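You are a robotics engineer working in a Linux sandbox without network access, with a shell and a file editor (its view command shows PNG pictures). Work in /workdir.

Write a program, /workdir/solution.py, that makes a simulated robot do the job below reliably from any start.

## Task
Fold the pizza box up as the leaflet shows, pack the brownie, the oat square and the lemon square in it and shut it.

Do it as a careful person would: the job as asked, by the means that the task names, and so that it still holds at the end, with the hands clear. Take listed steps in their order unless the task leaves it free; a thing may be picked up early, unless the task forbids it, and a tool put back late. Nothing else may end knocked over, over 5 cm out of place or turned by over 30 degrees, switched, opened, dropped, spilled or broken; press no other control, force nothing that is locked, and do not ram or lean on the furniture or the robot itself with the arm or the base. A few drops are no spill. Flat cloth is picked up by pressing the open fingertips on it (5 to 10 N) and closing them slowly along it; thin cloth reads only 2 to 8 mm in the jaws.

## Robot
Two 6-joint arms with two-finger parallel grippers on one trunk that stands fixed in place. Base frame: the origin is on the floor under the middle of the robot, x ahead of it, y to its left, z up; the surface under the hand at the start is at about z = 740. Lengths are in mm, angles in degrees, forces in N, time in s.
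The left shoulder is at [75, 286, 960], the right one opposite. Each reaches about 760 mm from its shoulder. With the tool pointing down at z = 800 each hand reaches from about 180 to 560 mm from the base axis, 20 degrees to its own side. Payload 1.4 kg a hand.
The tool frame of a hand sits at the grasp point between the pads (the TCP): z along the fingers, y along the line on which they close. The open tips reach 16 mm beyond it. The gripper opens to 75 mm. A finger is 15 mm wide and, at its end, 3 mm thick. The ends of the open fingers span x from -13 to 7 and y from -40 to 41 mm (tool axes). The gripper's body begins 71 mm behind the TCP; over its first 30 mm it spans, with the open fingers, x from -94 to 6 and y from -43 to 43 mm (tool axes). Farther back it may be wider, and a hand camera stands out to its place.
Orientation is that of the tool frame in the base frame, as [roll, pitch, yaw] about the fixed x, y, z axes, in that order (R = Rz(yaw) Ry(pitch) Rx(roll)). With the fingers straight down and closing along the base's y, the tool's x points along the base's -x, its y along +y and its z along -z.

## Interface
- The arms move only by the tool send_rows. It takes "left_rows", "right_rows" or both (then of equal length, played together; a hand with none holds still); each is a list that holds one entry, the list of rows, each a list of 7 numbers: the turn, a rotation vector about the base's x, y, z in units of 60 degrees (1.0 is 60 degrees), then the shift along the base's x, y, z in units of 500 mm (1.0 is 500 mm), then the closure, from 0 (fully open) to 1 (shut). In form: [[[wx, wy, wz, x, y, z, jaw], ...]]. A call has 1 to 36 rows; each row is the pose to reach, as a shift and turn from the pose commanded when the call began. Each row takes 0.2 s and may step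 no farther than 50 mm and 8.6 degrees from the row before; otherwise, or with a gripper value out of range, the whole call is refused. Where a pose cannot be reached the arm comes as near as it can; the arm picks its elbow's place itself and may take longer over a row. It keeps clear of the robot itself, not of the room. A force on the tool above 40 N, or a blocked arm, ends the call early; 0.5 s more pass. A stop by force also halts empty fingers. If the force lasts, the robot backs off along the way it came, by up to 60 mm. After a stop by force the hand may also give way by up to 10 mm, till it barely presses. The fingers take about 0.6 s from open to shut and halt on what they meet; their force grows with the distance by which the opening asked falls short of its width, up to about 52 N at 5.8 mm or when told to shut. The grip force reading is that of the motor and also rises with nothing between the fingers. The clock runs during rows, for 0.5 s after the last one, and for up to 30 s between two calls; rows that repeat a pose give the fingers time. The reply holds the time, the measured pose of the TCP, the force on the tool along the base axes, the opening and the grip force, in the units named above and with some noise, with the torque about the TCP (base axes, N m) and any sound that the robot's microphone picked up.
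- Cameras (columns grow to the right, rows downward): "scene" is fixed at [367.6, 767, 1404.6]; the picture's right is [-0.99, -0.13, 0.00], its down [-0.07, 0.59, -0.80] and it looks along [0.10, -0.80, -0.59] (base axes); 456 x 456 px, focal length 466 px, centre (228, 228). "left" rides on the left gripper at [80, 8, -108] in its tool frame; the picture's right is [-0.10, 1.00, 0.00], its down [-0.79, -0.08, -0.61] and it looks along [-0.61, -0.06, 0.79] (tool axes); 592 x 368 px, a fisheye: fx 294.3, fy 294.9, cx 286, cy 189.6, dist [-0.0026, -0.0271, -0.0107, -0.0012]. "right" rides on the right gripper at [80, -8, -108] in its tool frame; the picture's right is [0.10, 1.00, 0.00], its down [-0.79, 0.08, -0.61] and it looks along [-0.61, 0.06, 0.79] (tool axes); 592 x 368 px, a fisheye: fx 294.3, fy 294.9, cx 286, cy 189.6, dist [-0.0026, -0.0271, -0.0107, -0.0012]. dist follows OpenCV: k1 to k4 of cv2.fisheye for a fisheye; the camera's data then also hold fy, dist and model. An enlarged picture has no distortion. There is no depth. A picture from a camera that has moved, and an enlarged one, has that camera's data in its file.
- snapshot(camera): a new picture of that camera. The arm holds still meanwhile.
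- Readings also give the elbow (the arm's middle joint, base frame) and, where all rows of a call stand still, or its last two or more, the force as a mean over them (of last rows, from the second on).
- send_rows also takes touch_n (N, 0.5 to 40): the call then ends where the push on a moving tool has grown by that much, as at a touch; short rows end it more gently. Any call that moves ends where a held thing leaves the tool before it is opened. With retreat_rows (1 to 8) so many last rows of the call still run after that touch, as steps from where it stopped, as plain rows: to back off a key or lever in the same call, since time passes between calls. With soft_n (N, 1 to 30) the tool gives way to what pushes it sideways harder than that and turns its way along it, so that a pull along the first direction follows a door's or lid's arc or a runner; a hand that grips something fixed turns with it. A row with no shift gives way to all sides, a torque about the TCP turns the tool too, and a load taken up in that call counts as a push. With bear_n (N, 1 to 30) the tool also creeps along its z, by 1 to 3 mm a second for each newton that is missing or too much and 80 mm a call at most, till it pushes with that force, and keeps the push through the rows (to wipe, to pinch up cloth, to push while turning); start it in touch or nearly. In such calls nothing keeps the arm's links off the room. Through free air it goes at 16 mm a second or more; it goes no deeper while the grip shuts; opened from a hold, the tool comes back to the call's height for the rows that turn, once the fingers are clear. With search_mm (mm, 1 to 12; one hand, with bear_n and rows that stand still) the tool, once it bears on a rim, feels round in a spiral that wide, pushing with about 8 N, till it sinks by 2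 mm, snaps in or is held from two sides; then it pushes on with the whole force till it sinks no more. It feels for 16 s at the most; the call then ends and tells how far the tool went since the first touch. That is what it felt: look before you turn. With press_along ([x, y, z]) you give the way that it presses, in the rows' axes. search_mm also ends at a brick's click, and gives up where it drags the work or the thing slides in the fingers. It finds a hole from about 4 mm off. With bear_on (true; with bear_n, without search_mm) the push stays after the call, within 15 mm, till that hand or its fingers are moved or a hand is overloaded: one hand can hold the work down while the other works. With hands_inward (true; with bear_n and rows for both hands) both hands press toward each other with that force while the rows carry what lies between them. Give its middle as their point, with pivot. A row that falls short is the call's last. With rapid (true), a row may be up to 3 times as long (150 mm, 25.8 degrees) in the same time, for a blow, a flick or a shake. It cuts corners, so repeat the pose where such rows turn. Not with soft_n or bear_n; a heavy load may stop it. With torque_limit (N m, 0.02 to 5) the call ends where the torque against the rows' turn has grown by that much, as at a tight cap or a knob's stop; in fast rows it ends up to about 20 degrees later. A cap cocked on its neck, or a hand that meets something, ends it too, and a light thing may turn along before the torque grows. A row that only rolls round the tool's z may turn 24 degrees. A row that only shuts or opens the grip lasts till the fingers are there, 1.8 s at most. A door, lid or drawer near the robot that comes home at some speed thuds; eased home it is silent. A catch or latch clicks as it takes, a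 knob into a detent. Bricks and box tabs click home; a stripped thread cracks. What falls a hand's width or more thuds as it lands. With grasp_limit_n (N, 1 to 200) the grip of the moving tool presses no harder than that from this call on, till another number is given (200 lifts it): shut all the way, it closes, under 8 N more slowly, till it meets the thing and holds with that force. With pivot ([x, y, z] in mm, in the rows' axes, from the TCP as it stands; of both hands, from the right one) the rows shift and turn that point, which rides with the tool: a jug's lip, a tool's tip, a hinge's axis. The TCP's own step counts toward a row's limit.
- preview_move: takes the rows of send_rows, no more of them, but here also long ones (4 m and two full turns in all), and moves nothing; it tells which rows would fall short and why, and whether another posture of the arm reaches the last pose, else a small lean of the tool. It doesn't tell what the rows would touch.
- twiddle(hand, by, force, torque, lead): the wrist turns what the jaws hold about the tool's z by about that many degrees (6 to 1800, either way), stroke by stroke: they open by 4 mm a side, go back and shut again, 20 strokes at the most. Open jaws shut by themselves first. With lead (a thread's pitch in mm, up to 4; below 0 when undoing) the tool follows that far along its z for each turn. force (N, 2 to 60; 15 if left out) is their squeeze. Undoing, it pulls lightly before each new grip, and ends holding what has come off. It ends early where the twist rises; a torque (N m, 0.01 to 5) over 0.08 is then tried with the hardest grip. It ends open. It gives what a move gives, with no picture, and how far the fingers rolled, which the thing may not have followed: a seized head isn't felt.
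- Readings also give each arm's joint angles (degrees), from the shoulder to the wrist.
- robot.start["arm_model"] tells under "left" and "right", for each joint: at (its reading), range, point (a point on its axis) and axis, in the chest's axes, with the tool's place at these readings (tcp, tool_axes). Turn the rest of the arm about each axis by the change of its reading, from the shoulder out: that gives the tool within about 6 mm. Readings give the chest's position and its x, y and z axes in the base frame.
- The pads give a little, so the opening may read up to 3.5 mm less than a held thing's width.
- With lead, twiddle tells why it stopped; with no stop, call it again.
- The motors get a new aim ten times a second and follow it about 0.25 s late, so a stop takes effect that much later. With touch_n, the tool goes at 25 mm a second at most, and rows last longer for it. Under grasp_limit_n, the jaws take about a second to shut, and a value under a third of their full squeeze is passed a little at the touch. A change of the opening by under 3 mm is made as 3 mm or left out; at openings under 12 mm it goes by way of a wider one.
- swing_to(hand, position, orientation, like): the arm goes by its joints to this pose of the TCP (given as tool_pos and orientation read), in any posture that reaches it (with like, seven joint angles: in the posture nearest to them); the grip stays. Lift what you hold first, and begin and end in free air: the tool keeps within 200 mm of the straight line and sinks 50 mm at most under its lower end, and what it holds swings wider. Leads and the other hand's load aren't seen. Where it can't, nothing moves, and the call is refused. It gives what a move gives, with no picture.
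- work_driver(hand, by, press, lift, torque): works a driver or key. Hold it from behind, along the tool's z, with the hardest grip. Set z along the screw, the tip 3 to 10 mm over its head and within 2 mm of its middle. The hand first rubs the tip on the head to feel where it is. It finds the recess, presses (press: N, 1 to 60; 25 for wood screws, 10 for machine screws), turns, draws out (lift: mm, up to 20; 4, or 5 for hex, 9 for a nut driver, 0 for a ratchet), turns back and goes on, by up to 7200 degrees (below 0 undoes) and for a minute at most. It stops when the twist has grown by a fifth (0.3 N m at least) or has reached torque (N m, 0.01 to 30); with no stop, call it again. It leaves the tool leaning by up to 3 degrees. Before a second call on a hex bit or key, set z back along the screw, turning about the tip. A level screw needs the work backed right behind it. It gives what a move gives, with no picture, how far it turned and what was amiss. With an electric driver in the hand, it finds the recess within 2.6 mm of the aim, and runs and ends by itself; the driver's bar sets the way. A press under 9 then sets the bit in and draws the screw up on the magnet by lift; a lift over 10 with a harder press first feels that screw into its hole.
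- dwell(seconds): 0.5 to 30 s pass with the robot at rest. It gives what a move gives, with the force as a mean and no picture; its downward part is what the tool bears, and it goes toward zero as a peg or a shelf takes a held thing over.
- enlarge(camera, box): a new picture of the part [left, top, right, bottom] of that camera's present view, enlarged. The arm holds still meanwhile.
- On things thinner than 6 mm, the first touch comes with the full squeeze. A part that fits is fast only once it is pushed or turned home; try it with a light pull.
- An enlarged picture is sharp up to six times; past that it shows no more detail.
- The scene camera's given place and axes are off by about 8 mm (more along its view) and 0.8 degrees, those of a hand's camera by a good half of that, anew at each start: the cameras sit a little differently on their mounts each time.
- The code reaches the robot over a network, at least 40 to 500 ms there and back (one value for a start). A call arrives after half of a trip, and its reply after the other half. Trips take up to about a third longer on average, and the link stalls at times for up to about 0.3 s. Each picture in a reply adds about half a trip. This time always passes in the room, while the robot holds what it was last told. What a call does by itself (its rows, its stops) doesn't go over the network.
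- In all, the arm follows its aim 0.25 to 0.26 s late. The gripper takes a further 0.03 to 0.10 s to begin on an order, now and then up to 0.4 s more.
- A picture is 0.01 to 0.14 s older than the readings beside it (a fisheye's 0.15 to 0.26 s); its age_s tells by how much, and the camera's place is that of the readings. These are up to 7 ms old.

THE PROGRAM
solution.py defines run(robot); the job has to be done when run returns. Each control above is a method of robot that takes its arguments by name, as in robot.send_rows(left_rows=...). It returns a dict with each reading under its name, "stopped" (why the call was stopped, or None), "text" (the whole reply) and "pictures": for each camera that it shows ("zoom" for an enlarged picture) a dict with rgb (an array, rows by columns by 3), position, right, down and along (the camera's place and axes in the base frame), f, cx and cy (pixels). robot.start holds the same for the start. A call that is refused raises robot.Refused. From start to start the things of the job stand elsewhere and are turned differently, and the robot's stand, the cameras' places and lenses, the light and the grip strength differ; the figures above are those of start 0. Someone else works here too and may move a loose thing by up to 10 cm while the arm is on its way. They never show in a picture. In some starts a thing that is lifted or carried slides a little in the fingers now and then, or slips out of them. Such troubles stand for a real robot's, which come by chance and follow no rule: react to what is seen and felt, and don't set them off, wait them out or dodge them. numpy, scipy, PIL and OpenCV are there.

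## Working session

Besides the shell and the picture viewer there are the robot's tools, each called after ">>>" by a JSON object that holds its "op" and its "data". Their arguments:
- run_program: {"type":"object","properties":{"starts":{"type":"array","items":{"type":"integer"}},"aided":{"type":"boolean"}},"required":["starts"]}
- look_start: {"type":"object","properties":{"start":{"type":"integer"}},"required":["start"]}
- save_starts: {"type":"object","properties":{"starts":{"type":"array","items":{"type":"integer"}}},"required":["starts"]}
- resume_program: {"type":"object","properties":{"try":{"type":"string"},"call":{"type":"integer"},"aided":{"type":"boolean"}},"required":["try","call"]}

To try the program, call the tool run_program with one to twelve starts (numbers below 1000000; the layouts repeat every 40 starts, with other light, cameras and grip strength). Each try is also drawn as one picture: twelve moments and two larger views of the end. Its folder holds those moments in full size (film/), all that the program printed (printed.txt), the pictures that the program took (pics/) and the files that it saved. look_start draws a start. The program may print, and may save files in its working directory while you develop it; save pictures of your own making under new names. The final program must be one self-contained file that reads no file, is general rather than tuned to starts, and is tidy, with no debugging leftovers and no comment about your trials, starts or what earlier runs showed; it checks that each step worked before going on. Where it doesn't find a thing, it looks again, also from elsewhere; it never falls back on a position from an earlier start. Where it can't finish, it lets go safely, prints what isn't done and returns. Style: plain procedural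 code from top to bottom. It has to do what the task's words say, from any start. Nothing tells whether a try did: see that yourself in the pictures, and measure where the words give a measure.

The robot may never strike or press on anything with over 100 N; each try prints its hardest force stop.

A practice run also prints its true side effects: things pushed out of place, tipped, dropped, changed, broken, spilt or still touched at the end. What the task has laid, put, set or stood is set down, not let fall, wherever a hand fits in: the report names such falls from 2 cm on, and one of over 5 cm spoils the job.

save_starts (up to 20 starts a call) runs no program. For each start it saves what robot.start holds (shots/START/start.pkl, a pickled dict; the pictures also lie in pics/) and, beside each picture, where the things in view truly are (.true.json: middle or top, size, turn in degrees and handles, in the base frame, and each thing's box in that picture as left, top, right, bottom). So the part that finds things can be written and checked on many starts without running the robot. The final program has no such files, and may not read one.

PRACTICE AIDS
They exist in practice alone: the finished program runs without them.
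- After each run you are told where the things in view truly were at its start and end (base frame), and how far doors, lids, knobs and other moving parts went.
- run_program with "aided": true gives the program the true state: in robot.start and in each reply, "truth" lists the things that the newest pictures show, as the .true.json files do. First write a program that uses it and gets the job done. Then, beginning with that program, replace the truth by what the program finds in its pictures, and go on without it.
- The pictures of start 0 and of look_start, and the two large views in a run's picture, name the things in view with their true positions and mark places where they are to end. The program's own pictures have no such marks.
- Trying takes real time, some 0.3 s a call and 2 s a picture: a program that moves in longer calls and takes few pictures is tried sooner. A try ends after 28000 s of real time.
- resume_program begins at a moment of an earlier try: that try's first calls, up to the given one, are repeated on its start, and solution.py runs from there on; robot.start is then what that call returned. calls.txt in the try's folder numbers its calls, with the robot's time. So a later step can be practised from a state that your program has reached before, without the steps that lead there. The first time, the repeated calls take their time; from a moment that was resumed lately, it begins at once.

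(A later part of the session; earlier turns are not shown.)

```bash
cd /workdir; cat src/f_pack.py
```

```text
# ---------------------------------------------------------------- the back wall and the lid

LID = [{'back wall': a, 'lid': b} for a in range(0, 91, 6) for b in range(0, 93, 4) if b < 2 * a + 5]
WINGS = {s: name + ' lid wing' for s, name in SIDE.items()}


def along(a):
    return np.array([0, cosd(a), sind(a)])


def lid_point(back, lid, r):
    return np.array([0, 81.6, 1.5]) + 47.3 * along(back) + r * along(back + lid)


def lid_angle():
    return S['angles']['back wall'] + S['angles']['lid']


def peg(back, lid, x, push=0, gap=0):
    """For the right hand: its shut fingers reach in from the side and lie against the lid's outer face."""
    inward = along(back + lid + 90)
    slope, yaw = np.interp(back + lid, [40, 80, 163], [10, 0, 50]), np.interp(back + lid, [50, 95], [15, 0])
    R = turn(UP, -yaw) @ leaning(0, 90 - slope, 90)
    edge = (72 - x) * (R[:, 2] @ inward / R[0, 2] + 0.3 * abs(R[:, 1] @ inward)) + 7 * abs(R[:, 0] @ inward)
    return pose(lid_point(back, lid, 112) + x * X_AXIS - (max(4, edge) + 1.5 + gap) * inward, R, 0, F=push * inward)


def peg_sweep(back, lid, end, x):
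    totals = np.linspace(back + lid, end, 9)
    backs = np.minimum(back + 0.9 * (totals - totals[0]), 90)
    return [peg(a, total - a, x, min((total - totals[0]) / 30, 2)) for a, total in zip(backs, totals)]


def clamp(tip, pitch, w=0, up=0, press=0, n=0):
    """For the left hand: the front wall is in its jaws, and the box is tipped up about its front edge."""
    hinge = np.array([0, -83, 0])
    return pose(hinge + turn(X_AXIS, tip) @ ([-14, -78.2, 32] - hinge) + up * UP, leaning(tip, -pitch), w, F=-press * UP, n=n)


def plan_raise():
    plans, sweep = [], peg_sweep(23, 18, 118, 45)
    for (s, hand), pitch in product(SIDE.items(), (27, 18)):
        pegs = sided(s, [shifted(sweep[0], 58 * X_AXIS)] + sweep)
        clamps = sided(s, [clamp(0, pitch, 30, 70), clamp(0, pitch, 30), clamp(0, pitch, n=5), clamp(22, pitch, press=2),
                           clamp(0, pitch, press=5), clamp(0, pitch, 30, n=3)])
        (score, B), (holding, H) = merit(hand, pegs), merit(OTHER[hand], clamps)
        score = min(score, holding, on_table([0, -90, 0]), 30)
        if score > 0:
            score = min(score, apart(B, H[2:4]).min() - 15)
        plans.append((score - (27 - pitch) / 3, hand, pegs, clamps))
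    return best_of(plans)


def sweep_lid(hand, pegs, clamps):
    """Tip the box so that a hand gets under the lid, and swing the lid past the upright and back."""
    holder = OTHER[hand]
    park(hand)
    approach(holder, clamps[0])
    work(holder, clamps[1:3], grasp_limit_n=200)
    if not 6 < opening(holder) < 13:
        raise Setback('the front wall is not in the jaws')
    work(holder, clamps[3:4], swing=4)
    travel(hand, on_box(pegs)[0])
    work(hand, pegs[1:2])
    work(holder, clamps[4:5], swing=4)
    for i in range(2, len(pegs), 2):
        work(hand, pegs[i:i + 2])
        if norm(pushing(hand)) > 8:
            break
    work(hand, [dict(k, F=0 * UP) for k in pegs[i::-1]])
    work(holder, [clamps[5], clamps[0]])
    S['angles'].update({'back wall': 44, 'lid': 6})


def raise_lid(ideal):
    for _ in range(4):
        attempt(sweep_lid, *arrange(ideal, plan_raise))
        look([LID], slanted(25))
        if lid_angle() > 38:
            return
    raise Unfinished('the lid does not stay up')


def lid_path(totals):
    """How back wall and lid share these angles, and the force on the wings that takes them there.

    The box is light. It stays in its place because the wrists turn the lid along till it is upright,
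    and because the hands then push down along it.
    """
    def sag(a, b):
        lid = 7.3 * cosd(a + b) - 0.7 * sind(a + b)
        return np.array([lid + 4.7 * cosd(a), 0.6 * lid])

    rest, backs, path = np.array([S['angles']['back wall'], S['angles']['lid']]), np.arange(0, 89, 0.25), []
    for total in totals:
        folds, shove = np.array([backs, total - backs]), np.interp(total, [62, 80, 108, 132], [0, 4, 4, 0])
        moments = [[6.5], [10.5]] * (np.minimum(folds - (rest + sag(*rest))[:, None], 0.4 * folds + 10) + sag(*folds))
        moments += np.interp(total, [min(rest.sum(), 54), 55, 84, 104], [0, -50, -50, 70])
        push = (moments[1] - 20 * shove) / 114
        i = abs(moments[0] - moments[1] - 47.3 * (push * cosd(folds[1]) - shove * sind(folds[1]))).argmin()
        path.append((*folds[:, i], push[i] * along(total + 90) - shove * along(total)))
    return path


def on_wing(s, tilt, lean, w, wing, back, lid, force=0, gap=0):
    """The outer finger against a wing's edge or face, with the push that holds the wing at this angle."""
    depth = 37.8 * sind(min(wing, 90)) - 18
    by_edge, by_tip = 37.8 * cosd(wing) - 18 * np.tan(np.radians(lean)), depth * cosd(wing) / sind(wing)
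    push = max(wing - S['angles'][WINGS[s]], 0) / np.interp(by_tip - by_edge, [-2, 2], [8, 6])
    tip = lid_point(back, lid, 114) + depth * along(back + lid + 90) + s * (74 + max(by_edge, by_tip) + gap) * X_AXIS
    return pose(tip, leaning(tilt, s * lean, 90), w, (0, -s * w / 2, 14), force / 2 - s * push * X_AXIS, 1)


def drawn_back(hand, k):
    """The way back along the fingers, as far as the arm reaches."""
    way = [shifted(k, -by * k['R'][:, 2], F=0 * UP, n=8) for by in (8, 20, 35, 50, 70)]
    return [way[0], way[max(np.cumprod(backward(hand, *tool_poses(way))[1] > 1).sum() - 1, 0)]]


def wing_way(s, lean, first, last, path):
    """Come to a wing, squeeze it in and swing the lid down by it, with the hand tilted so far at first and at last.

    The inner finger leans away from the lid's flap, passes round it and ends on top of the lid, where it does the pushing.
    """
    back, lid, rest = (S['angles'][name] for name in ('back wall', 'lid', WINGS[s]))
    away, start = min(back + lid + 6, 62), min(back + lid, 83)
    beside = dict(on_wing(s, away, 18, 36, rest, back, lid, gap=14), n=0)
    stages = np.array([(away, 18, rest), (away, 18, (rest + 76) / 2), (away, 18, 76), (first, lean, 96)])
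    way = [on_wing(s, tilt, leant, 36, wing, back, lid) for tilt, leant, wing in np.array(
        [np.interp(range(-3, 25), [0, 4, 8, 20], column) for column in stages.T]).T]
    for a, b, force in path:
        tilt = np.interp(a + b, [start, 84, 92, 155], [first, *[min(first + 1.15 * (84 - start), 80)] * 2, last])
        snug = 22 / max(-cosd(a + b - tilt), 0.1) / sind(lean)
        w = np.interp(a + b - tilt, [min(back + lid - first + 8, 40), 48, 115, 140], [36, 66, 66, min(snug, 66)])
        way.append(on_wing(s, tilt, lean, w, 96, a, b, force))
    return [shifted(beside, 45 * along(away + 90)), beside], way + way[-1:] * 4


def plan_wings():
    options, path = {hand: [] for hand in HANDS}, lid_path(np.linspace(lid_angle(), 158.5, 44))
    for (s, hand), lean, first, last in product(SIDE.items(), (58, 50), (33, 42), (18, 0)):
        coming, way = wing_way(s, lean, first, last, path)
        score, B = merit(hand, coming + way[3::8] + [shifted(way[-1], -70 * way[-1]['R'][:, 2], F=0 * UP)])
        options[hand].append((min(score, 30) - (58 - lean) / 2 - (first - 15 - last) / 6, B, (coming, way)))
    (a, A, left), (b, B, right) = best_of(options['left']), best_of(options['right'])
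    gap = min(apart(A[i], B[i]).min() for i in range(3, 11)) if min(a, b) > 0 else 0
    return min(a, b, gap, on_table([0, -130, 0])), {'left': left, 'right': right}


def swing_lid(ways):
    """Both hands squeeze the wings in and take the lid down by them, till they rub inside the side walls."""
    for hand in HANDS:
        park(hand)
    for hand in HANDS:
        approach(hand, ways[hand][0][0])
    move_hands({hand: on_box(ways[hand][0][1:]) for hand in HANDS}, grasp_limit_n=10)
    more = 0
    for i in range(0, len(ways['left'][1]), 4):
        step = {hand: on_box([dict(k, F=k['F'] - s * more * X_AXIS) for k in ways[hand][1][i:i + 4]]) for s, hand in SIDE.items()}
        move_hands(step)
        left, right = (to_box(step[hand][-1]['p']) - to_box(touching(hand)) for hand in HANDS)
        if max(abs(left[2]), abs(right[2]), abs(right[0] - left[0])) > 20:
            break
        more = np.clip(more + 0.15 * (left[0] - right[0]) * (i > 4), -3, 5)
    else:
        S['angles'].update({'back wall': 89, 'lid': 71})
    move_hands({hand: drawn_back(hand, way[-1]) for hand, way in step.items()})


def plan_press():
    plans, edge, pointing = [(-99,)], LEANS[:, :, 0], LEANS[:, :, 2]
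    on_lid = lid_point(S['angles']['back wall'], S['angles']['lid'], 112) + 9 * UP
    for s, hand in SIDE.items():
        presses = holds(OTHER[hand], [on_lid - 14 * s * X_AXIS], 12, LEANS[(pointing[:, 2] < -0.85) & (s * pointing[:, 0] > 0)])
        score, spots, turns, B, _ = holds(hand, [(10 * s, -88, 77)], 0, LEANS[(pointing[:, 1] > 0.4) & (edge[:, 1] > -0.3)])
        for i in (-score).argsort()[:20]:
            clear, press = best_hold(presses, B[i] + [[[0]], [[35]]] * S['place'][1][:, 1])
            plans.append((min(score[i], clear, 22) + 5 * turns[i, 1, 2], hand, pose(spots[i], turns[i], 0), press))
    return best_of(plans)


def press_lid(hand, nudge, press):
    """One hand presses the lid down, while the other holds its flap in, so that this passes behind the front wall."""
    def pressing(total, force):
        return dict(press, p=lid_point(89, total - 89, 112) + [press['p'][0], 0, 2], F=-force * UP, n=4)

    def down_to(total):
        return to_box(fingertips(holder))[2] < pressing(total, 0)['p'][2]

    holder, above = OTHER[hand], shifted(nudge, [0, -15, 40])
    park(hand)
    approach(holder, shifted(press, 45 * UP))
    work(holder, [press, pressing(lid_angle(), 3.5)], grasp_limit_n=20)
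    for force in np.arange(3.5, 14, 1.5):
        if not down_to(160.5):
            work(holder, [pressing(161, force)])
    work(holder, [pressing(max(lid_angle(), 161), 3.5)])
    travel(hand, on_box([above])[0])
    work(hand, [nudge, shifted(nudge, [0, 22, -2], F=np.array([0, 2.5, 1]), n=6)], wait=1)
    for force in (7, 11):
        if not down_to(169):
            work(holder, [pressing(171, force)])
    work(hand, [shifted(nudge, 4 * Y_AXIS, n=4), above])
    if down_to(169):
        work(holder, [dict(pressing(180, 13), n=8)], wait=3)
        S['angles'].update({'back wall': 89, 'lid': 91})
    park(hand)
    lift_off(holder)


def shut_lid(ideal):
    for _ in range(8):
        if lid_angle() > 146:
            attempt(press_lid, *arrange(ideal, plan_press))
        else:
            attempt(swing_lid, *arrange(ideal, plan_wings))
        look([[dict(k, **{wing: 89 if sum(k.values()) > 140 else 56 for wing in WINGS.values()}) for k in LID],
              [{'lid flap': angle} for angle in (S['angles']['lid flap'], 45, 20)]], slanted(40, range(180, 361, 30)))
        if S['angles']['lid flap'] < 60:
            raise Unfinished("the lid's flap is bent outward")
        if lid_angle() > 175:
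            return
    raise Unfinished('the lid does not stay shut')


# ---------------------------------------------------------------- the cakes

CAKE = 42.0
CAKE_SPOTS = [(0, -26), (-36, 32), (36, 32)]
CAKE_BLUES = {'brownie': (-0.29, 0.14), 'oat square': (-0.57, -0.21), 'lemon square': (-1.24, -0.49)}


def squareness(view, P):
    """For each turn, how much each point of a level grid looks like the middle of a cake's top; and whether it is seen.

    Such a top is mottled, has the colour of one of the cakes, and has four straight edges round it.
    """
    eye = camera(view)
    U = project(view['lens'], eye, P)
    tint = cv2.remap(view['tint'], U.astype('f4'), None, cv2.INTER_LINEAR).astype('f4')
    seen = in_picture(U) & ~behind_arms(view['arms'], eye[0], P.reshape(-1, 3)).reshape(U.shape[:2])
    seen = cv2.blur(seen.astype('f4'), (27, 27)) > 0.9
    shades = cv2.GaussianBlur(tint[..., :2] + tint[..., 2:], (0, 0), 1)
    xx, xy, yy = (cv2.Sobel(shades, -1, a, 2 - a) / 4 for a in range(3))
    specks = cv2.blur(np.clip((-(xx + yy) / 2 - 1.2 * np.hypot((xx - yy) / 2, xy)) / 0.005 - 0.7, 0, 1).max(2), (11, 11))
    mottle = np.prod([np.roll(specks, shift, (0, 1)) for shift in product((-5, 5), repeat=2)], 0) ** 0.25
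    red, blue = cv2.split(cv2.blur(tint[..., :2], (4, 4)))
    even = np.max([cv2.blur(((red > 0.22) & (low < blue) & (blue < high)).astype('f4'), (21, 21))
                   for low, high in CAKE_BLUES.values()], 0)
    inside = cv2.blur(cv2.dilate(np.clip(6 * even - 4.3, 0, 1) * np.clip(10 * mottle, 0, 1), np.ones((5, 5))), (5, 5))
    scores, middle = [], (len(P) - 1) / 2
    for yaw in range(0, 90, 6):
        M, sides = cv2.getRotationMatrix2D((middle, middle), -yaw, 1), 1
        turned = cv2.warpAffine(tint * np.float32([2, 1.5, 1]), M, seen.shape, borderMode=cv2.BORDER_REPLICATE)
        slopes = [(v * v).sum(2) for v in np.gradient(turned, axis=(0, 1))]
        for axis, kernel in enumerate(((22, 2), (2, 22))):
            change = cv2.blur(np.maximum(slopes[axis] - 5 * slopes[1 - axis], 0) / (sum(slopes) + 0.015 ** 2), kernel) + 0.03
            sides = sides * np.roll(change, 15, axis) * np.roll(change, -15, axis)
        scores.append(cv2.warpAffine(sides ** 0.25, M, seen.shape, flags=cv2.INTER_LINEAR | cv2.WARP_INVERSE_MAP))
    return seen * inside * np.array(scores), seen


def cakes_in(views, middle, radius, heights):
    """The cakes round a spot whose tops are at one of these heights: the middle of each top and its turn, surest first."""
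    axis, scores, found = np.arange(-radius, radius + 1, 1.5), [], []
    P = np.array([np.dstack(np.meshgrid(middle[0] + axis, middle[1] + axis, [TABLE + z], indexing='ij')) for z in heights])
    if not views:
        return []
    for level in P:
        score, seen = (sum(part) for part in zip(*[squareness(view, level) for view in views]))
        scores.append(score / np.maximum(seen, min(len(views), 1.5)))
    yaws, scores = 6 * np.argmax(scores, 1), np.max(scores, 1)
    while scores.max() > 0.3:
        best = np.unravel_index(scores.argmax(), scores.shape)
        found.append((P[best], yaws[best]))
        scores[norm((P - P[best])[..., :2]) < 36] = 0
    return found


def views_on(hand, target, radius, count):
    """Pictures of a spot from different sides."""
    points = target + radius * turn(UP, np.arange(0, 360, 15)) @ X_AXIS
    attempt(park, OTHER[hand])
    Q, origins, seen = viewpoints(hand, target, 190 + 0.7 * radius, points)
    p, R = forward(hand, Q)
    eyes, score, views = p + R @ S['cameras'][hand][1][0], seen.mean(1) - 0.02 * abs(off_by(origins, [UP]) - 22), []
    for _ in range(min(count, len(Q))):
        best = (score - 0.1 * abs(Q - S[hand]['aim']).max(1)).argmax()
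        attempt(lambda: views.append(go_and_see(hand, Q[best])))
        score -= np.exp(-norm(eyes - eyes[best]) / 90)
    return views


def in_box(p):
    return abs(to_box(p)[:2]).max() < 75


def loose_cakes(offset):
    """The cakes on the board or on the table, to the right of the box."""
    middle = np.array([430, min(S['place'][0][1] - 300, -160), TABLE + 31]) + offset
    cakes = cakes_in(views_on('right', middle, 200 - norm(offset) / 2, 4), middle, 290, (31, 19))
    return [cake for cake in cakes if not in_box(cake[0])]


def packed_cakes(hand):
    """Where the cakes are that can be seen in the box, on its floor or on one another."""
    cakes = cakes_in(views_on(hand, from_box([0, 0, 22]), 60, 2), S['place'][0], 110, (22, 41))
    return [to_box(p)[:2] for p, _ in cakes if in_box(p)]


def cake_spot():
    """A free spot on the box's floor or, if there is none, on top of another cake."""
    spots = np.array(CAKE_SPOTS + list(product(range(-42, 43, 14), range(-26, 39, 8))), float)
    for other in S['packed'][:2]:
        spots = spots[(abs(spots - other) > [50, 53]).any(1)]
    return (spots[0], 5.5) if len(spots) else (np.clip(S['packed'][0], [-42, -26], [42, 38]), 24.5)


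def plan_cake(cake, cakes):
    plans, local, (spot, z) = [(-99,)], to_box(cake[0] - 15.5 * UP), cake_spot()
    others = np.array([to_box(p) for p, _ in cakes if p is not cake[0]] + [999 * UP])
    for (s, hand), pitch, quarter in product(SIDE.items(), (15, 25, 35, 45), range(4)):
        spin, level = cake[1] - yaw_of(S['place'][1]) + 90 * quarter, leaning(0, s * pitch, 90 + 90 * s)
        held, halfway = turn(UP, spin) @ level, turn(UP, ((spin + 180) % 360 - 180) / 2) @ level
        gate, low = np.array([np.clip(local[0], -125, 125), spot[1], 75]), 53 if abs(local[0]) > 170 else 75
        taking = [pose(local + 50 * UP, held, 75), pose(local + 8 * UP, held, 70), pose(local, held, 70)]
        carrying = [pose([*local[:2], low], held, 0), pose([*(local + gate)[:2] / 2, low], halfway, 0), pose(gate, level, 0),
                    pose([*spot, 73], level, 0), pose([*spot, z + 10], level, 0), pose([*spot, z], level, 0, n=3)]
        way = [shifted(k, (47.5 - local[2]) * UP) for k in taking] + [shifted(k, 8 * UP, w=CAKE) for k in carrying]
        Q, margin, _, aimed = reach(hand, on_box(taking + carrying))
        gap = min(norm(others - local - 15.5 * UP - 38 * side * held[:, 1]).min() for side in SIDE) - 30
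        score = min(4 * margin.min(), 2 * off_body(hand, aimed).min(), 3 * gap, merit(hand, way, ())[0], 30)
        plans.append((score - 99 * (abs(np.diff(Q[:, 5])).max() > 2) - abs(pitch - 22) / 5 - 2 * abs(Q[0, 5] - Q[-1, 5]),
                      hand, cake, taking, carrying))
    return best_of(plans)


def holding_cake(hand):
    return CAKE - 6 < opening(hand) < CAKE + 7


def carry(hand, way, **options):
    if holding_cake(hand):
        work(hand, way, **options)
    if not holding_cake(hand):
        raise Setback('no cake is in the jaws')


def pack_cake(hand, cake, taking, carrying):
    """Take a cake with a light grip and set it down in the box. If the way there is barred, set it down where it was."""
    park(OTHER[hand])
    travel(hand, on_box(taking)[0], wait=1)
    shifts = [(p - cake[0]) @ S['place'][1] for p, yaw in cakes_in([snapshot(hand)], cake[0], 60, [cake[0][2] - TABLE])
              if norm(p - cake[0]) < 14 and abs((yaw - cake[1] + 45) % 90 - 45) < 15]
    if not shifts and all(norm(p - cake[0]) > 8 for p in S['doubted']):
        S['doubted'].append(cake[0])
        raise Setback('the cake has moved')
    taking = [shifted(k, sum(shifts)) for k in taking]
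    work(hand, taking[1:])
    work(hand, [dict(taking[-1], w=0, n=2)], grasp_limit_n=4, wait=6)
    try:
        carry(hand, carrying[:-2], wait=1)
        glance(hand)
        carry(hand, carrying[-2:])
    except Setback:
        if holding_cake(hand):
            p, R = forward(hand, S[hand]['aim'])
            work(hand, [pose([*to_box(p + R @ TIP)[:2], 75], S['place'][1].T @ R, 0), shifted(taking[0], 10 * UP, w=0),
                        dict(taking[-1], w=0)])
        raise
    S['packed'].insert(0, carrying[-1]['p'][:2])
    work(hand, [dict(carrying[-1], w=55, n=3), dict(carrying[-3], w=55)])


def pack_cakes(ideal):
    S['packed'], S['doubted'], seen = [], [], []
    for n, offset in enumerate(np.array([(0, 0, 0), (0, 0, 0), (-110, 90, 0), (0, 0, 0), (130, 0, 0), (-60, -130, 0)] * 2)):
        cakes = loose_cakes(offset)[:3 - len(seen)]
        cakes.sort(key=lambda cake: norm(cake[0] - S['place'][0]))
        look([LID], slanted(25))
        if not cakes and len(S['packed']) >= 3 and n > 1:
            return
        for i, cake in enumerate(cakes):
            if not attempt(pack_cake, *arrange(ideal, plan_cake, cake, cakes[i:])):
                break
        seen = packed_cakes(HANDS[n % 2 - 1])
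        if len(seen) >= 3:
            return look([LID], slanted(25))
        S['packed'] = seen + [p for p in S['packed'] if all(norm(p - other) > 25 for other in seen)]
    raise Unfinished('only %d of the cakes are seen in the box' % len(seen))
```

```bash
cd /workdir; cat src/z_dev.py; cat tmp/t47.py; cat dev/pe.py | head -80
```

```text
# ---- dev only
import pickle,time,traceback
np.set_printoptions(precision=1,suppress=True,linewidth=170)
TMAX=9999;LOG=[];OUT=[];TRUTH={};RESUME=None;FIX=True;SEEN={};VIEWS=[];FIRST=0;LAST=99;NOW=[0];MARK=[]
def say(*a):
    OUT.append(' '.join(str(x) for x in a));open('out.txt','a').write(OUT[-1]+'\n')
def print(*a): say(len(LOG),'PRINT',*a)
def note(r):
    TRUTH.update({t['name'].replace('pizza box ',''):t for t in r.get('truth',[])})
class Spy:
    def __init__(s,r): s.r=r;s.start=r.start;s.Refused=r.Refused
    def __getattr__(s,n):
        def f(**k):
            if LOG and LOG[-1][2] is None: LOG[-1][2]=state()
            r=getattr(s.r,n)(**k);q=dict(r)
            if r.get('pictures'): q['pictures']={c:dict(p,rgb=cv2.imencode('.png',p['rgb'])[1]) for c,p in r['pictures'].items()}
            LOG.append([n,q,None]);note(r)
            lines=[l for l in r['text'].split('\n') if l and not l.startswith(('left_','right_','chest','time','left joints','right joints','stops so'))]
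            if n in('send_rows','swing_to') and lines: say('!!',len(LOG),' '.join(lines)[:170])
            return r
        return f
def state(): return dict({k:(type(v)(v) if isinstance(v,(dict,list)) else v) for k,v in S.items() if k not in('robot','things','reply')},step=NOW[0])
def true_angles(): return {n:t['now'] for n,t in TRUTH.items() if 'now' in t}
def ab(n): return ''.join(w[0] for w in n.split())
def tr():
    b=TRUTH.get('pizza box')
    if not b: return ''
    return f"{b['centre'][0]:.0f},{b['centre'][1]:.0f},{b['yaw']:.0f}"+(f" t{b['tilt']:.0f} " if b.get('tilt') else ' ')+' '.join(ab(n)+f"{a:.0f}" for n,a in sorted(true_angles().items()) if (abs(a-SEEN.get(n,0))>1.5) and not SEEN.update({n:a}))
fm=lambda v:','.join(f'{x:.0f}' for x in v)
def rep(tag,*hs):
    t=''
    for h in hs:
        p,R=forward(h,true_joints(h));g,GR=forward(h,S[h]['aim']);off=S[h]['off'];BR=S['place'][1]
        t+=f" {h[0]} {fm(to_box(g+GR@off))} e{fm((p+R@off-g-GR@off)@BR)} F{fm(pushing(h)@BR)} w{opening(h):.1f}"
    say(len(LOG),str(tag)+t,'|',tr())
def true_spot():
    b=TRUTH['pizza box'];return np.array([*b['centre'][:2],b['yaw']])+S.get('gauge',0)
def wrap(name):
    def deco(f):
        old=globals()[name];globals()[name]=lambda *a,**k:f(old,*a,**k)
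    return deco
@wrap('follow')
def _(old,*a,**k):
    if LOG: LOG[-1][2]=state()
    old(*a,**k)
@wrap('move_hands')
def _(old,ways,*a,**k):
    old(ways,*a,**k);rep('  .',*ways)
@wrap('snapshot')
def _(old,hand):
    v=old(hand);v['call']=len(LOG);return v
@wrap('locate')
def _(old,view,choices=()):
    VIEWS.append(dict(kind='locate',call=view['call'],state=state(),choices=choices,truth=dict(TRUTH)))
    q,place,angles=old(view,choices)
    if not TRUTH: say(len(LOG),'look',view['hand'][0],f'q{q:.2f}',fm(spot_of(place)),' '.join(f'{ab(n)}{angles[n]:.0f}' for o in choices for n in o[0]));return q,place,angles
    d=spot_of(place)-true_spot();T=true_angles();asked=[n for o in choices for n in o[0]]
    bad=norm(d[:2])>7 or abs(d[2])>3 or q<=.5 or any(abs(angles[n]-T.get(n,0))>(5 if n not in('wall top','inner wall') else 12) for n in asked)
    say(len(LOG),'look'+' BAD'*int(bad),view['hand'][0],f'q{q:.2f} d{fm(d)}',' '.join(f'{ab(n)}{angles[n]:.0f}/{T.get(n,0):.0f}' for n in PANELS if n in asked or abs(angles[n]-T.get(n,0))>5),'|',tr())
    if FIX:
        if bad: place,q=placed(*true_spot()),1
        angles={n:T.get(n,0) if bad or abs(a-T.get(n,0))>6 else a for n,a in angles.items()}
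        if T.get('inner wall',0)>80 and T.get('wall top',0)>74 and T['front wall']>86: angles.update(LATCHED)
    return q,place,angles
@wrap('glance')
def _(old,hand):
    before=S['place'];st=None
    try: old(hand);verdict='ok'
    except Setback as e:
        if 'moved' not in str(e): raise
        verdict='moved'
    VIEWS.append(dict(kind='glance',call=len(LOG),state=dict(state(),place=before),truth=dict(TRUTH)))
    if not TRUTH: 
        say(len(LOG),'glance',hand[0],verdict,fm(spot_of(S['place'])-spot_of(before)))
    else:
        d=spot_of(S['place'])-true_spot();say(len(LOG),'glance',hand[0],verdict,'before',fm(spot_of(before)-true_spot()),'after',fm(d))
        if FIX:
            if norm(spot_of(before)-true_spot())<14 and norm(d)>7: S['place']=before
            verdict='moved' if norm(spot_of(before)-true_spot())>14 else 'ok'
    if verdict=='moved': raise Setback('the box has moved')
@wrap('map_table')
def _(old,views):
    old(views)
    if TRUTH: S['gauge']=spot_of(S['place'])-true_spot()
    say(len(LOG),'survey',[int(100*v['quality']) for v in views],'gauge',S.get('gauge'),'edge',S['edge'],TRUTH.get('carbon cartridge',{}).get('centre',[0])[0]-164,fm(spot_of(S['place'])))
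    cv2.imwrite('map.png',np.dstack([np.clip(d*4,0,255) for d,_ in S['things'][:3]]).astype('u1')[::-1,::-1])
@wrap('arrange')
def _(old,ideal,planner,*a):
    t=time.process_time();sc=[]
    def pl(*a):
        p=planner(*a);sc.append(p[0]);return p
    if LOG: MARK.append(len(LOG))
    if S['reply']['time']>TMAX: raise Unfinished('dev time limit')
    say(len(LOG),'=>',planner.__name__,*[x for x in a if isinstance(x,(str,int))])
    p=old(ideal,pl,*a);say(len(LOG),'planned',p[0] if isinstance(p[0],str) else 'both',f'score {sc[-1]:.0f} n{len(sc)} cpu{time.process_time()-t:.0f} t{S["reply"]["time"]:.0f}',fm(spot_of(S['place'])));return p
@wrap('drag')
def _(old,target):
    say(len(LOG),'drag',fm(spot_of(S['place'])),'->',fm(target));old(target)
@wrap('cakes_in')
def _(old,views,middle,radius,heights):
    F=old(views,middle,radius,heights);VIEWS.append(dict(kind='cakes',calls=[v['call'] for v in views],args=(middle,radius,heights),state=state(),truth=dict(TRUTH)))
    say(len(LOG),'cakes',len(views),*[fm([*p,y]) for p,y in F],'| true',*[fm([*TRUTH[n]['centre'][:2],TRUTH[n]['foot_top_z'][1],TRUTH[n]['yaw']%90]) for n in CAKE_BLUES if n in TRUTH]);return F
GOON=()
def main():
    for n,(name,step) in enumerate(STEPS):
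        if FIRST<=n<=LAST:
            NOW[0]=n;say(len(LOG),'=====',name,f'cpu{time.process_time():.0f}')
            try: step()
            except Unfinished as e:
                if n not in GOON or 'time limit' in str(e): raise
                say(len(LOG),'Unfinished:',e);S['bad']=1
            dump()
            if n==4 and S.get('bad'): break
    recover()
    for hand in HANDS: attempt(park,hand)
def stamp(r): return (r['time'],tuple(r['left_tool_pos']),tuple(r['right_tool_pos'])) if 'time' in r else r.get('stamp') or tuple(np.r_[[np.r_[p['position'],p['along']] for p in r.get('pictures',{}).values()]].ravel().round(4))
def dump():
    pickle.dump([stamp(x[1]) for x in LOG],open('times.pkl','wb'))
    if LOG: LOG[-1][2]=state()
    pickle.dump(LOG,open('log.pkl','wb'));pickle.dump(VIEWS,open('views.pkl','wb'))
    pickle.dump({k:v for k,v in S.items() if k!='robot'},open('state.pkl','wb'))
def run(robot):
    global FIRST,RESUME
    open('out.txt','w').close()
    S.update(robot=Spy(robot), reply=robot.start, errors={hand: ERRORS for hand in HANDS}, things=[],clicks=0,margin=6,angles={name: 0 for name in PANELS}, place=placed(360, 130, -90),alarm=0)
    if robot.start.get('time',1)>0:
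        import glob,os
        for d in sorted(glob.glob('/workdir/runs/*/times.pkl'))[::-1]:
            hit=[i+1 for i,k in enumerate(pickle.load(open(d,'rb'))) if k==stamp(robot.start)]
            if hit: RESUME=(d.split('/')[-2],hit[0]);break
        say('resume',RESUME)
    if RESUME:
        d=f'/workdir/runs/{RESUME[0]}/';L=pickle.load(open(d+'log.pkl','rb'))[:RESUME[1]];S.update(pickle.load(open(d+'state.pkl','rb')))
        for t,r,st in L:
            LOG.append([t,dict({k:v for k,v in r.items() if k!='pictures'},stamp=stamp(r)),st]);note(r)
            if 'left_tool_pos' in r: S['reply']=r
        S.update(st);FIRST=FIRST or S.pop('step')
    else:
        note(robot.start)
        for hand in HANDS: take_over(hand,75)
    try: main()
    except Exception as e: say(traceback.format_exc()[-700:])
    finally: say(len(LOG),'end',f't{S["reply"]["time"]:.0f} cpu{time.process_time():.0f}',tr());dump()
# evaluate locate: t47.py key part nparts [overrides]
exec(open('dev/pe.py').read())
keys=sys.argv[1].split(',');part,parts=int(sys.argv[2]),int(sys.argv[3]);exec(' '.join(sys.argv[4:]))
D=[x for x in load(*os.environ.get("SETS","71").split(",")) if x['kind']=='locate' and x['tilt']<3 and any(k in (asked(x)+['none'])[0] for k in keys)][part::parts];t=time.time();R={};bad=[]
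for x in D:
    v=setup(x);N=asked(x);ch=x['choices'];k=[k for k in keys if k in (N+['none'])[0]][0]
    if k=='front wall': ch=[FRONT]
    if k=='back wall': ch=LIDS if 'LIDS' in globals() else [LID] if len(N)==2 else ch
    if k=='ear' and 'ear_choices' in globals(): ch=ear_choices(N[0])
    q,place,ang=locate(v,ch);T=x['T'];d=spot_of(place)-x['spot']
    e=[ang[N[0]]-T[N[0]]] if N else [0]
    if k=='front wall': e+=[sum(ang[n]-T[n] for n in N[1:])/3]
    if k=='back wall': e=[sum(ang[n]-T[n] for n in N[:2]),e[0]/2]
    if k=='ear': e+=[ang[N[1]]-T[N[1]]]
    R.setdefault(k,[]).append(e+[norm(d[:2]),100*q])
    if max(map(abs,e))>(6 if not N or T[N[0]]>25 else 10) or q<=.5 or norm(d[:2])>9: bad.append(f'{tag(x)} q{q:.2f} d{norm(d[:2]):.0f} '+' '.join(f'{ang[n]:.0f}/{T[n]:.0f}' for n in N[:3]))
for k,r in R.items(): print(k,len(r),' | '.join(fm(v) for v in np.percentile(r,[0,10,50,90,100],0).T))
print('  '+'; '.join(bad),f'({time.time()-t:.0f}s)')
# perception evaluation helpers
import os
os.environ['OMP_NUM_THREADS']=os.environ['OPENBLAS_NUM_THREADS']='1'
exec(open('/workdir/dev/env.py').read());cv2.setNumThreads(1)
def load(*sets): return sum([pickle.load(open(f'/workdir/tmp/set{s}.pkl','rb')) for s in sets],[])
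def setup(x):
    S.clear();S.update(x['S']);S['angles']=dict(S['angles']);p=dict(x['pic']);p['rgb']=cv2.imdecode(p['rgb'],1);v=view_of(x['hand'],p);v['rgb']=p['rgb'];return v
def asked(x): return list(dict.fromkeys(n for o in x['choices'] for n in o[0]))
def tag(x): return x['run'][1:].replace('_start','/')+':%d'%x['call']
def draw(v,states,names,size=400,pad=25):
    eye=camera(v);fr=panel_frames(states[0][1]);P=np.vstack([np.c_[np.array(PANELS[n][3]),np.full(len(PANELS[n][3]),1.5)]@fr[n][0].T+fr[n][1] for n in names])
    U=project(v['lens'],eye,P@states[0][0][1].T+states[0][0][0]);c=(U.min(0)+U.max(0))/2;r=(U.max(0)-U.min(0)).max()/2+pad;k=size/2/r
    M=np.array([[k,0,size/2-k*c[0]],[0,k,size/2-k*c[1]]]);im=cv2.warpAffine(np.clip(v['rgb']*(200/np.percentile(v['rgb'],97)),0,255).astype('u1'),M,(size,size),flags=cv2.INTER_CUBIC)[...,::-1].copy()
    for (place,ang),col in zip(states,((0,255,0),(0,0,255))):
        for u in edges(v,eye,place,ang,names)['U']: cv2.circle(im,tuple(int(t) for t in M@[*u,1]),1,col,-1)
    return im
def montage(ims,cols,f='/workdir/tmp/a.png'):
    ims=ims+[0*ims[0]]*(-len(ims)%cols);cv2.imwrite(f,np.vstack([np.hstack(ims[i:i+cols]) for i in range(0,len(ims),cols)]))
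def label(im,t): cv2.putText(im,t,(3,14),0,.45,(255,255,255),1);return im
```

```bash
cd /workdir; cat dev/det.sh; cat dev/ed.py; cat dev/env.py; for s in 40 45 48 49; do grep -n -E "plan_roll|click|Setback" runs/071_start$s/out.txt | cut -c1-120 | head -14; echo; done
```

```text
#!/bin/bash
# det.sh RUN_startN a b
awk -v a=$2 -v b=$3 '{n=($1=="!!")?$2:$1} n>=a&&n<=b' /workdir/runs/$1/out.txt | grep -v -E "glance . ok|=>|PRINT" | sed 's/  \. / /; s/(the readings are.*//' | cut -c1-${4:-130}
def sub(f,a,b,n=1):
    s=open('/workdir/src/'+f).read(); assert s.count(a)>=1,(f,a); assert n==0 or s.count(a)==n,(f,a,s.count(a)); open('/workdir/src/'+f,'w').write(s.replace(a,b))
def cut(f,a,b,new):
    """replace from the start of a up to the start of b"""
    s=open('/workdir/src/'+f).read();i=s.index(a);j=s.index(b,i+1) if b else len(s);open('/workdir/src/'+f,'w').write(s[:i]+new+s[j:])
A,B,C,D,E,F,G,Z='a_arm.py b_box.py c_see.py d_look.py e_fold.py f_pack.py g_run.py z_dev.py'.split()
import pickle,glob,sys,time,numpy as np
exec(''.join(open(f).read() for f in sorted(glob.glob('/workdir/src/[a-y]_*.py'))))
np.set_printoptions(precision=1,suppress=True,linewidth=170)
fm=lambda v:','.join(f'{x:.0f}' for x in v)
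def ab(n): return ''.join(w[0] for w in n.split())
def rundir(n): return (glob.glob('/workdir/runs/'+n) or sorted(glob.glob('/workdir/runs/%s*'%n)))[-1]
def loadrun(n): return pickle.load(open(rundir(n)+'/log.pkl','rb'))
def pic_view(LOG,n):
    """view of the snapshot that was call n"""
    r=LOG[n-1][1];h=list(r['pictures'])[0];p=dict(r['pictures'][h]);p['rgb']=cv2.imdecode(p['rgb'],1)
    S['reply']=[x[1] for x in LOG[:n] if 'left_tool_pos' in x[1]][-1];v=view_of(h,p);v['rgb']=p['rgb'];return v
def truth_of(r): return {t['name'].replace('pizza box ',''):t for t in r.get('truth',[])}
def openrun(run):
    """log and recorded views of a run, with S set up"""
    d=rundir(run);L=pickle.load(open(d+'/log.pkl','rb'));V=pickle.load(open(d+'/views.pkl','rb'))
    S.clear();S.update(pickle.load(open(d+'/state.pkl','rb')))
    if 'balance' not in S:
        st=pickle.load(open('/workdir/shots/%s/start.pkl'%d.split('start')[1],'rb'));S['balance']={h:table_colour(st['pictures'][h]) for h in HANDS}
    return L,V
def view_at(L,n):
    st=L[n-1][2]
    if st: S.update({k:v for k,v in st.items() if k in HANDS or k=='errors'})
    return pic_view(L,n)
179:238 => plan_roll
188:247 PRINT Setback: the inner wall is not down
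192:252 => plan_roll
205:268 => plan_roll
355:422 PRINT Setback: the box cannot be dragged
359:426 PRINT Setback: the box cannot be dragged
397:476 PRINT Setback: no cake is in the jaws
433:526 PRINT Setback: the box has moved

16:59 PRINT Setback: stopped in row 2 (left hand): the force on the tool passed its limit at 40 N (the readings are from
33:77 PRINT Setback: stopped in row 19 (left hand): the force on the tool passed its limit at 40 N (the readings are fro
40:85 PRINT Setback: stopped in row 17 (left hand): the force on the tool passed its limit at 40 N (the readings are fro
54:101 PRINT Setback: stopped in row 3 (left hand): the force on the tool passed its limit at 40 N (the readings are fro
68:116 PRINT Setback: stopped in row 13 (left hand): the force on the tool passed its limit at 40 N (the readings are fr
117:167 PRINT Setback: stopped in row 15 (left hand): the force on the tool passed its limit at 40 N (the readings are f
222:290 => plan_roll
231:300 PRINT Setback: the inner wall is not down
235:305 => plan_roll
248:321 => plan_roll
257:!! 333 heard: click, click
532:620 PRINT Setback: the box has moved

186:246 => plan_roll
195:255 PRINT Setback: the inner wall is not down
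200:262 => plan_roll
209:272 PRINT Setback: the inner wall is not down
213:277 => plan_roll
228:294 PRINT Setback: the inner wall is not down
233:301 => plan_roll
242:311 PRINT Setback: the inner wall is not down
247:318 => plan_roll
260:333 PRINT Setback: stopped in row 4 (right hand): the force on the tool passed its limit at 40 N (the readings are f
265:342 => plan_roll
274:351 PRINT Setback: the inner wall is not down

37:79 PRINT Setback: stopped in row 3 (left hand): the force on the tool passed its limit at 40 N (the readings are from
105:149 PRINT Setback: the side wall is not in the jaws
111:155 PRINT Setback: the side wall is not in the jaws
117:161 PRINT Setback: the side wall is not in the jaws
123:167 PRINT Setback: the side wall is not in the jaws
129:173 PRINT Setback: the side wall is not in the jaws
```

```bash
cd /workdir; bash dev/det.sh 071_start45 290 336 125; echo; bash dev/det.sh 071_start45 200 216 140; echo; bash dev/det.sh 071_start48 246 352 110 | grep -v -E "planned"
```

```text
290 look l q0.90 d-1,1,1 fw17/18 wt2/1 iw3/1 | 408,117,-99 
290 planned left score 21 n1 cpu4 t747 407,117,-99
294  r -0,30,3 e-3,-4,1 F-1,0,-12 w0.0 | 408,117,-99 bw0
297  l -35,-53,56 e-0,-25,0 F1,2,-10 w61.7 | 409,117,-99 fw91 lfe96 rfe102 wt30
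298  l -35,-73,17 e0,4,33 F11,7,-32 w6.9 | 409,117,-99 iw-5 lfe113 ls85 rfe115 wt83
299  l -35,-73,17 e0,6,33 F11,7,-31 w0.0 | 409,117,-99 
300  r 1,30,73 e-4,-1,-1 F1,0,1 w0.0 | 409,117,-99 
301  l -32,-77,89 e-0,-1,3 F0,0,-2 w0.0 | 425,116,-100 fw58 iw-0 lfe86 ls83 rfe89 wt49
302  r 1,30,143 e-2,-1,-4 F2,-0,2 w0.0 | 425,116,-100 
305 look l q0.77 d-1,0,1 fw50/52 wt50/48 iw6/1 lfe80/85 | 436,117,-103 fw52
305 planned right score 30 n1 cpu2 t794 435,117,-102
308  l -35,10,3 e-2,8,1 F1,0,-21 w0.0 | 433,116,-102 
311  r 35,-53,56 e4,-1,-4 F-2,-0,-10 w62.6 | 433,116,-102 fw77 iw14 lfe90 ls88 rs89 wt89
312  r 35,-73,17 e11,-0,-6 F-4,1,-8 w9.0 | 433,116,-102 fw90 iw105 wt75
313  r 35,-73,17 e11,-0,-6 F-4,1,-8 w9.0 | 433,116,-102 
314  l -35,12,73 e-1,2,2 F0,0,0 w0.0 | 434,117,-102 
316  l -48,-75,52 e-3,6,-1 F1,0,-24 w0.0 | 434,117,-102 iw103 wt78
317  l -48,-75,102 e-1,3,-1 F-1,0,1 w0.0 | 434,117,-102 
319  r 32,-77,89 e1,3,-1 F2,-1,4 w34.9 | 433,117,-102 iw101
321 look r q0.86 d0,2,0 fw89/90 wt84/78 iw96/101 | 433,117,-102 
321 planned right score 30 n1 cpu5 t841 433,118,-102
325  l 0,30,3 e-1,2,2 F2,1,-21 w0.0 | 433,117,-102 
328  r 35,-84,42 e2,4,-1 F-1,3,-1 w46.2 | 433,117,-102 
329  r 35,-73,17 e11,1,-9 F-3,0,-6 w9.2 | 433,117,-102 
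330  r 35,-73,17 e11,1,-9 F-3,-0,-6 w9.2 | 433,117,-102 
331  l 1,31,73 e0,0,1 F0,0,0 w0.3 | 433,117,-102 
!! 333 heard: click, click
333  l -48,-75,52 e-3,3,0 F1,0,-25 w0.0 | 433,117,-103 iw99 wt81
334  l -48,-75,102 e-3,0,1 F-1,-0,-0 w0.3 | 433,117,-103 
336  r 32,-77,89 e1,3,-1 F2,-1,4 w35.3 | 433,117,-103 

201 look l q0.85 d-1,1,-0  | 415,106,-99 
201 planned left score 23 n4 cpu3 t492 414,106,-99
205  r -0,68,3 e1,-2,-1 F-1,0,-12 w0.0 | 415,106,-99 
208  l -34,-78,32 e-3,8,2 F-0,1,2 w0.0 | 415,106,-99 lfe113
209  l -62,-119,67 e-1,3,1 F-1,-0,3 w0.0 | 415,106,-99 lfe56
210  l -60,-77,23 e-2,4,1 F0,-0,-1 w34.2 | 415,106,-99 lfe133 ls86
211  l -70,-59,23 e-3,-6,-0 F0,1,-1 w13.4 | 415,106,-99 lfe164 ls84
212  l -79,-59,68 e-3,2,0 F0,0,3 w68.5 | 415,106,-99 lfe85
214  r 0,69,73 e-3,-2,-1 F1,-0,1 w0.0 | 415,106,-99 
216 look r q0.79 d1,2,0 ls84/83 lfe85/85 | 415,106,-99 
216 drag 415,107,-99 -> 430,107,-99

246 look l q0.90 d-2,-1,-0 fw19/18 wt0/1 iw0/0 | 399,153,-91 
249  l 0,30,3 e-2,4,4 F1,-0,-23 w0.0 | 399,153,-91 bw0
252  r 35,-53,56 e-2,-26,2 F-2,3,-11 w62.0 | 399,153,-91 fw91 iw9 lfe102 rfe98 wt16
253  r 35,-73,17 e21,-31,-14 F-5,4,-9 w6.6 | 399,153,-91 iw7 lfe95 ls84 rfe94
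254  r 35,-73,17 e16,-23,-14 F-3,2,-5 w0.0 | 399,153,-91 iw10 wt18
255  l -0,32,73 e-2,3,3 F0,-0,-1 w0.0 | 449,157,-88 fw70 iw2 lfe87 rfe87 wt8
256  l -0,32,143 e-3,0,-0 F-0,-0,0 w0.0 | 449,157,-88 
257  r 32,-77,89 e1,-5,-1 F3,-1,5 w0.0 | 450,161,-89 fw56
260 look BAD r q0.73 d1,1,-1 fw42/51 wt52/7 iw8/1 | 450,159,-88 fw51
262 look r q0.91 d1,0,-1 fw51/51 wt4/7 iw4/1 | 450,159,-88 
266  l 0,30,3 e2,3,5 F1,0,-21 w0.0 | 450,159,-88 
269  r 35,-53,56 e6,-32,-19 F0,2,-6 w61.6 | 450,159,-88 fw92 iw7 lfe104 rfe101 rs82 wt23
270  r 35,-73,17 e18,-30,-13 F-4,3,-7 w8.2 | 450,159,-88 iw5 lfe92 rfe92 wt19
271  r 35,-73,17 e18,-28,-15 F-3,3,-5 w0.0 | 450,159,-88 
272  l 2,34,73 e2,3,1 F0,-0,-0 w0.0 | 450,159,-88 
273  l 2,34,143 e2,-1,-2 F-1,-0,2 w0.0 | 450,159,-88 
274  r 32,-77,89 e6,-4,-2 F1,0,2 w0.4 | 464,176,-91 t10 bw5 fw73 iw2 lfe88 l5 rfe87 wt13
277 look r q0.85 d-0,1,-0 fw53/52 wt5/12 iw6/1 bw0/5 | 480,175,-90 fw52 wt12
277 drag 481,176,-90 -> 400,148,-90
281  l -80,0,28 e0,-1,-0 F1,-0,-4 w2.0 | 479,173,-90 bw0 ls83
282  l -52,-81,28 e-0,4,2 F1,-0,-4 w2.0 | 401,146,-90 
283  l -59,-81,83 e1,2,3 F-0,0,1 w30.0 | 401,146,-90 
285 look l q0.85 d-1,-0,-0 wt5/12 | 401,146,-90 
288  l 0,30,3 e2,1,4 F1,-0,-21 w0.0 | 401,146,-90 l-0
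291  r 35,-53,56 e4,-26,-5 F-2,3,-9 w61.2 | 401,146,-90 fw92 iw5 lfe106 rfe105 wt19
292  r 35,-73,17 e23,-26,-13 F-5,3,-9 w7.0 | 401,146,-90 lfe93 rfe93
293  r 35,-73,17 e22,-23,-14 F-4,3,-8 w0.0 | 401,146,-90 iw6 wt22
294  l 2,34,73 e1,-1,-0 F-0,-0,1 w0.0 | 457,153,-84 fw60 iw2 lfe87 rfe87 wt13
295  l 2,34,143 e2,-1,-0 F-1,0,2 w0.0 | 457,153,-84 
296  r 32,-77,89 e-2,-4,0 F1,0,2 w0.0 | 461,156,-84 fw52
299 look BAD r q0.78 d-0,1,-0 fw45/52 wt34/12 iw4/2 | 470,155,-83 
301 look r q0.85 d-1,0,-0 fw55/52 wt4/12 iw6/2 | 470,155,-83 
305  l -35,10,3 e2,1,3 F1,-0,-20 w0.0 | 470,155,-83 
308  r 35,-53,56 e1,-22,2 F-1,3,-10 w62.0 | 470,155,-83 fw92 lfe107 rfe105 wt20
309  r 35,-73,17 e14,-33,-14 F-2,3,-4 w8.6 | 470,155,-83 fw90 iw3 lfe92 ls81 rfe92 rs80 wt17
310  r 35,-73,17 e9,-23,-13 F-1,2,-2 w0.0 | 470,155,-83 iw6 lfe94 rfe93 wt21
311  l -33,12,73 e5,-2,2 F-0,0,2 w0.0 | 522,169,-79 fw65 iw2 lfe87 rfe87 wt14
312  l -33,12,126 e6,4,-3 F-1,1,3 w0.0 | 522,169,-79 
313  r 32,-77,89 e-1,-3,-2 F1,-1,3 w0.0 | 523,171,-80 fw52
316 look BAD r q0.77 d1,2,-0 fw45/52 wt33/12 iw4/1 | 522,169,-79 
318 look r q0.85 d1,1,-0 fw55/52 wt4/12 iw5/1 rs75/80 | 522,169,-79 
318 drag 525,170,-79 -> 400,148,-90
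322  l -81,0,28 e0,-2,1 F1,-0,-4 w2.0 | 523,168,-79 
323  l -83,-111,28 e1,3,2 F0,-0,-5 w2.0 | 401,147,-90 ls79
324  l -92,-109,82 e-1,1,1 F-1,0,3 w30.0 | 401,147,-90 
326 look l q0.86 d-0,0,-0 wt4/12 | 401,147,-90 
329  l -35,10,3 e2,4,4 F1,-1,-23 w0.0 | 401,147,-90 
332  r 35,-53,56 e-0,-24,2 F-2,3,-12 w61.6 | 401,147,-90 fw94 lfe111 rfe114 wt20
!! 333 stopped in row 4 (right hand): the force on the tool passed its limit at 40 N 
334  l -31,4,79 e-1,4,-5 F-1,0,4 w0.0 | 452,161,-85 fw63 lfe87 rfe86 wt14
336  r 35,-110,126 e3,-1,-3 F2,-0,5 w74.9 | 461,163,-84 fw53
340 look l q0.80 d-2,0,-1 fw57/53 wt2/13 iw3/2 | 461,163,-84 
342 look l q0.85 d-3,-1,-0 fw55/53 wt5/13 iw7/2 | 461,163,-84 
345  l -35,10,3 e-3,12,4 F1,-1,-20 w0.0 | 460,162,-84 
348  r 35,-53,56 e2,-23,2 F-2,3,-12 w61.6 | 460,162,-84 fw94 lfe112 rfe114 wt21
349  r 35,-73,17 e15,-34,-13 F-3,4,-6 w8.6 | 460,162,-84 fw91 iw4 lfe93 rfe93 wt19
350  r 35,-73,17 e15,-32,-15 F-2,3,-4 w0.8 | 460,162,-84 
351  l -35,11,73 e-4,1,1 F-0,0,3 w0.0 | 507,173,-80 fw64 iw2 lfe87 rfe87 wt15
352  l -35,11,126 e-3,2,0 F-0,0,3 w0.0 | 518,178,-80 
```

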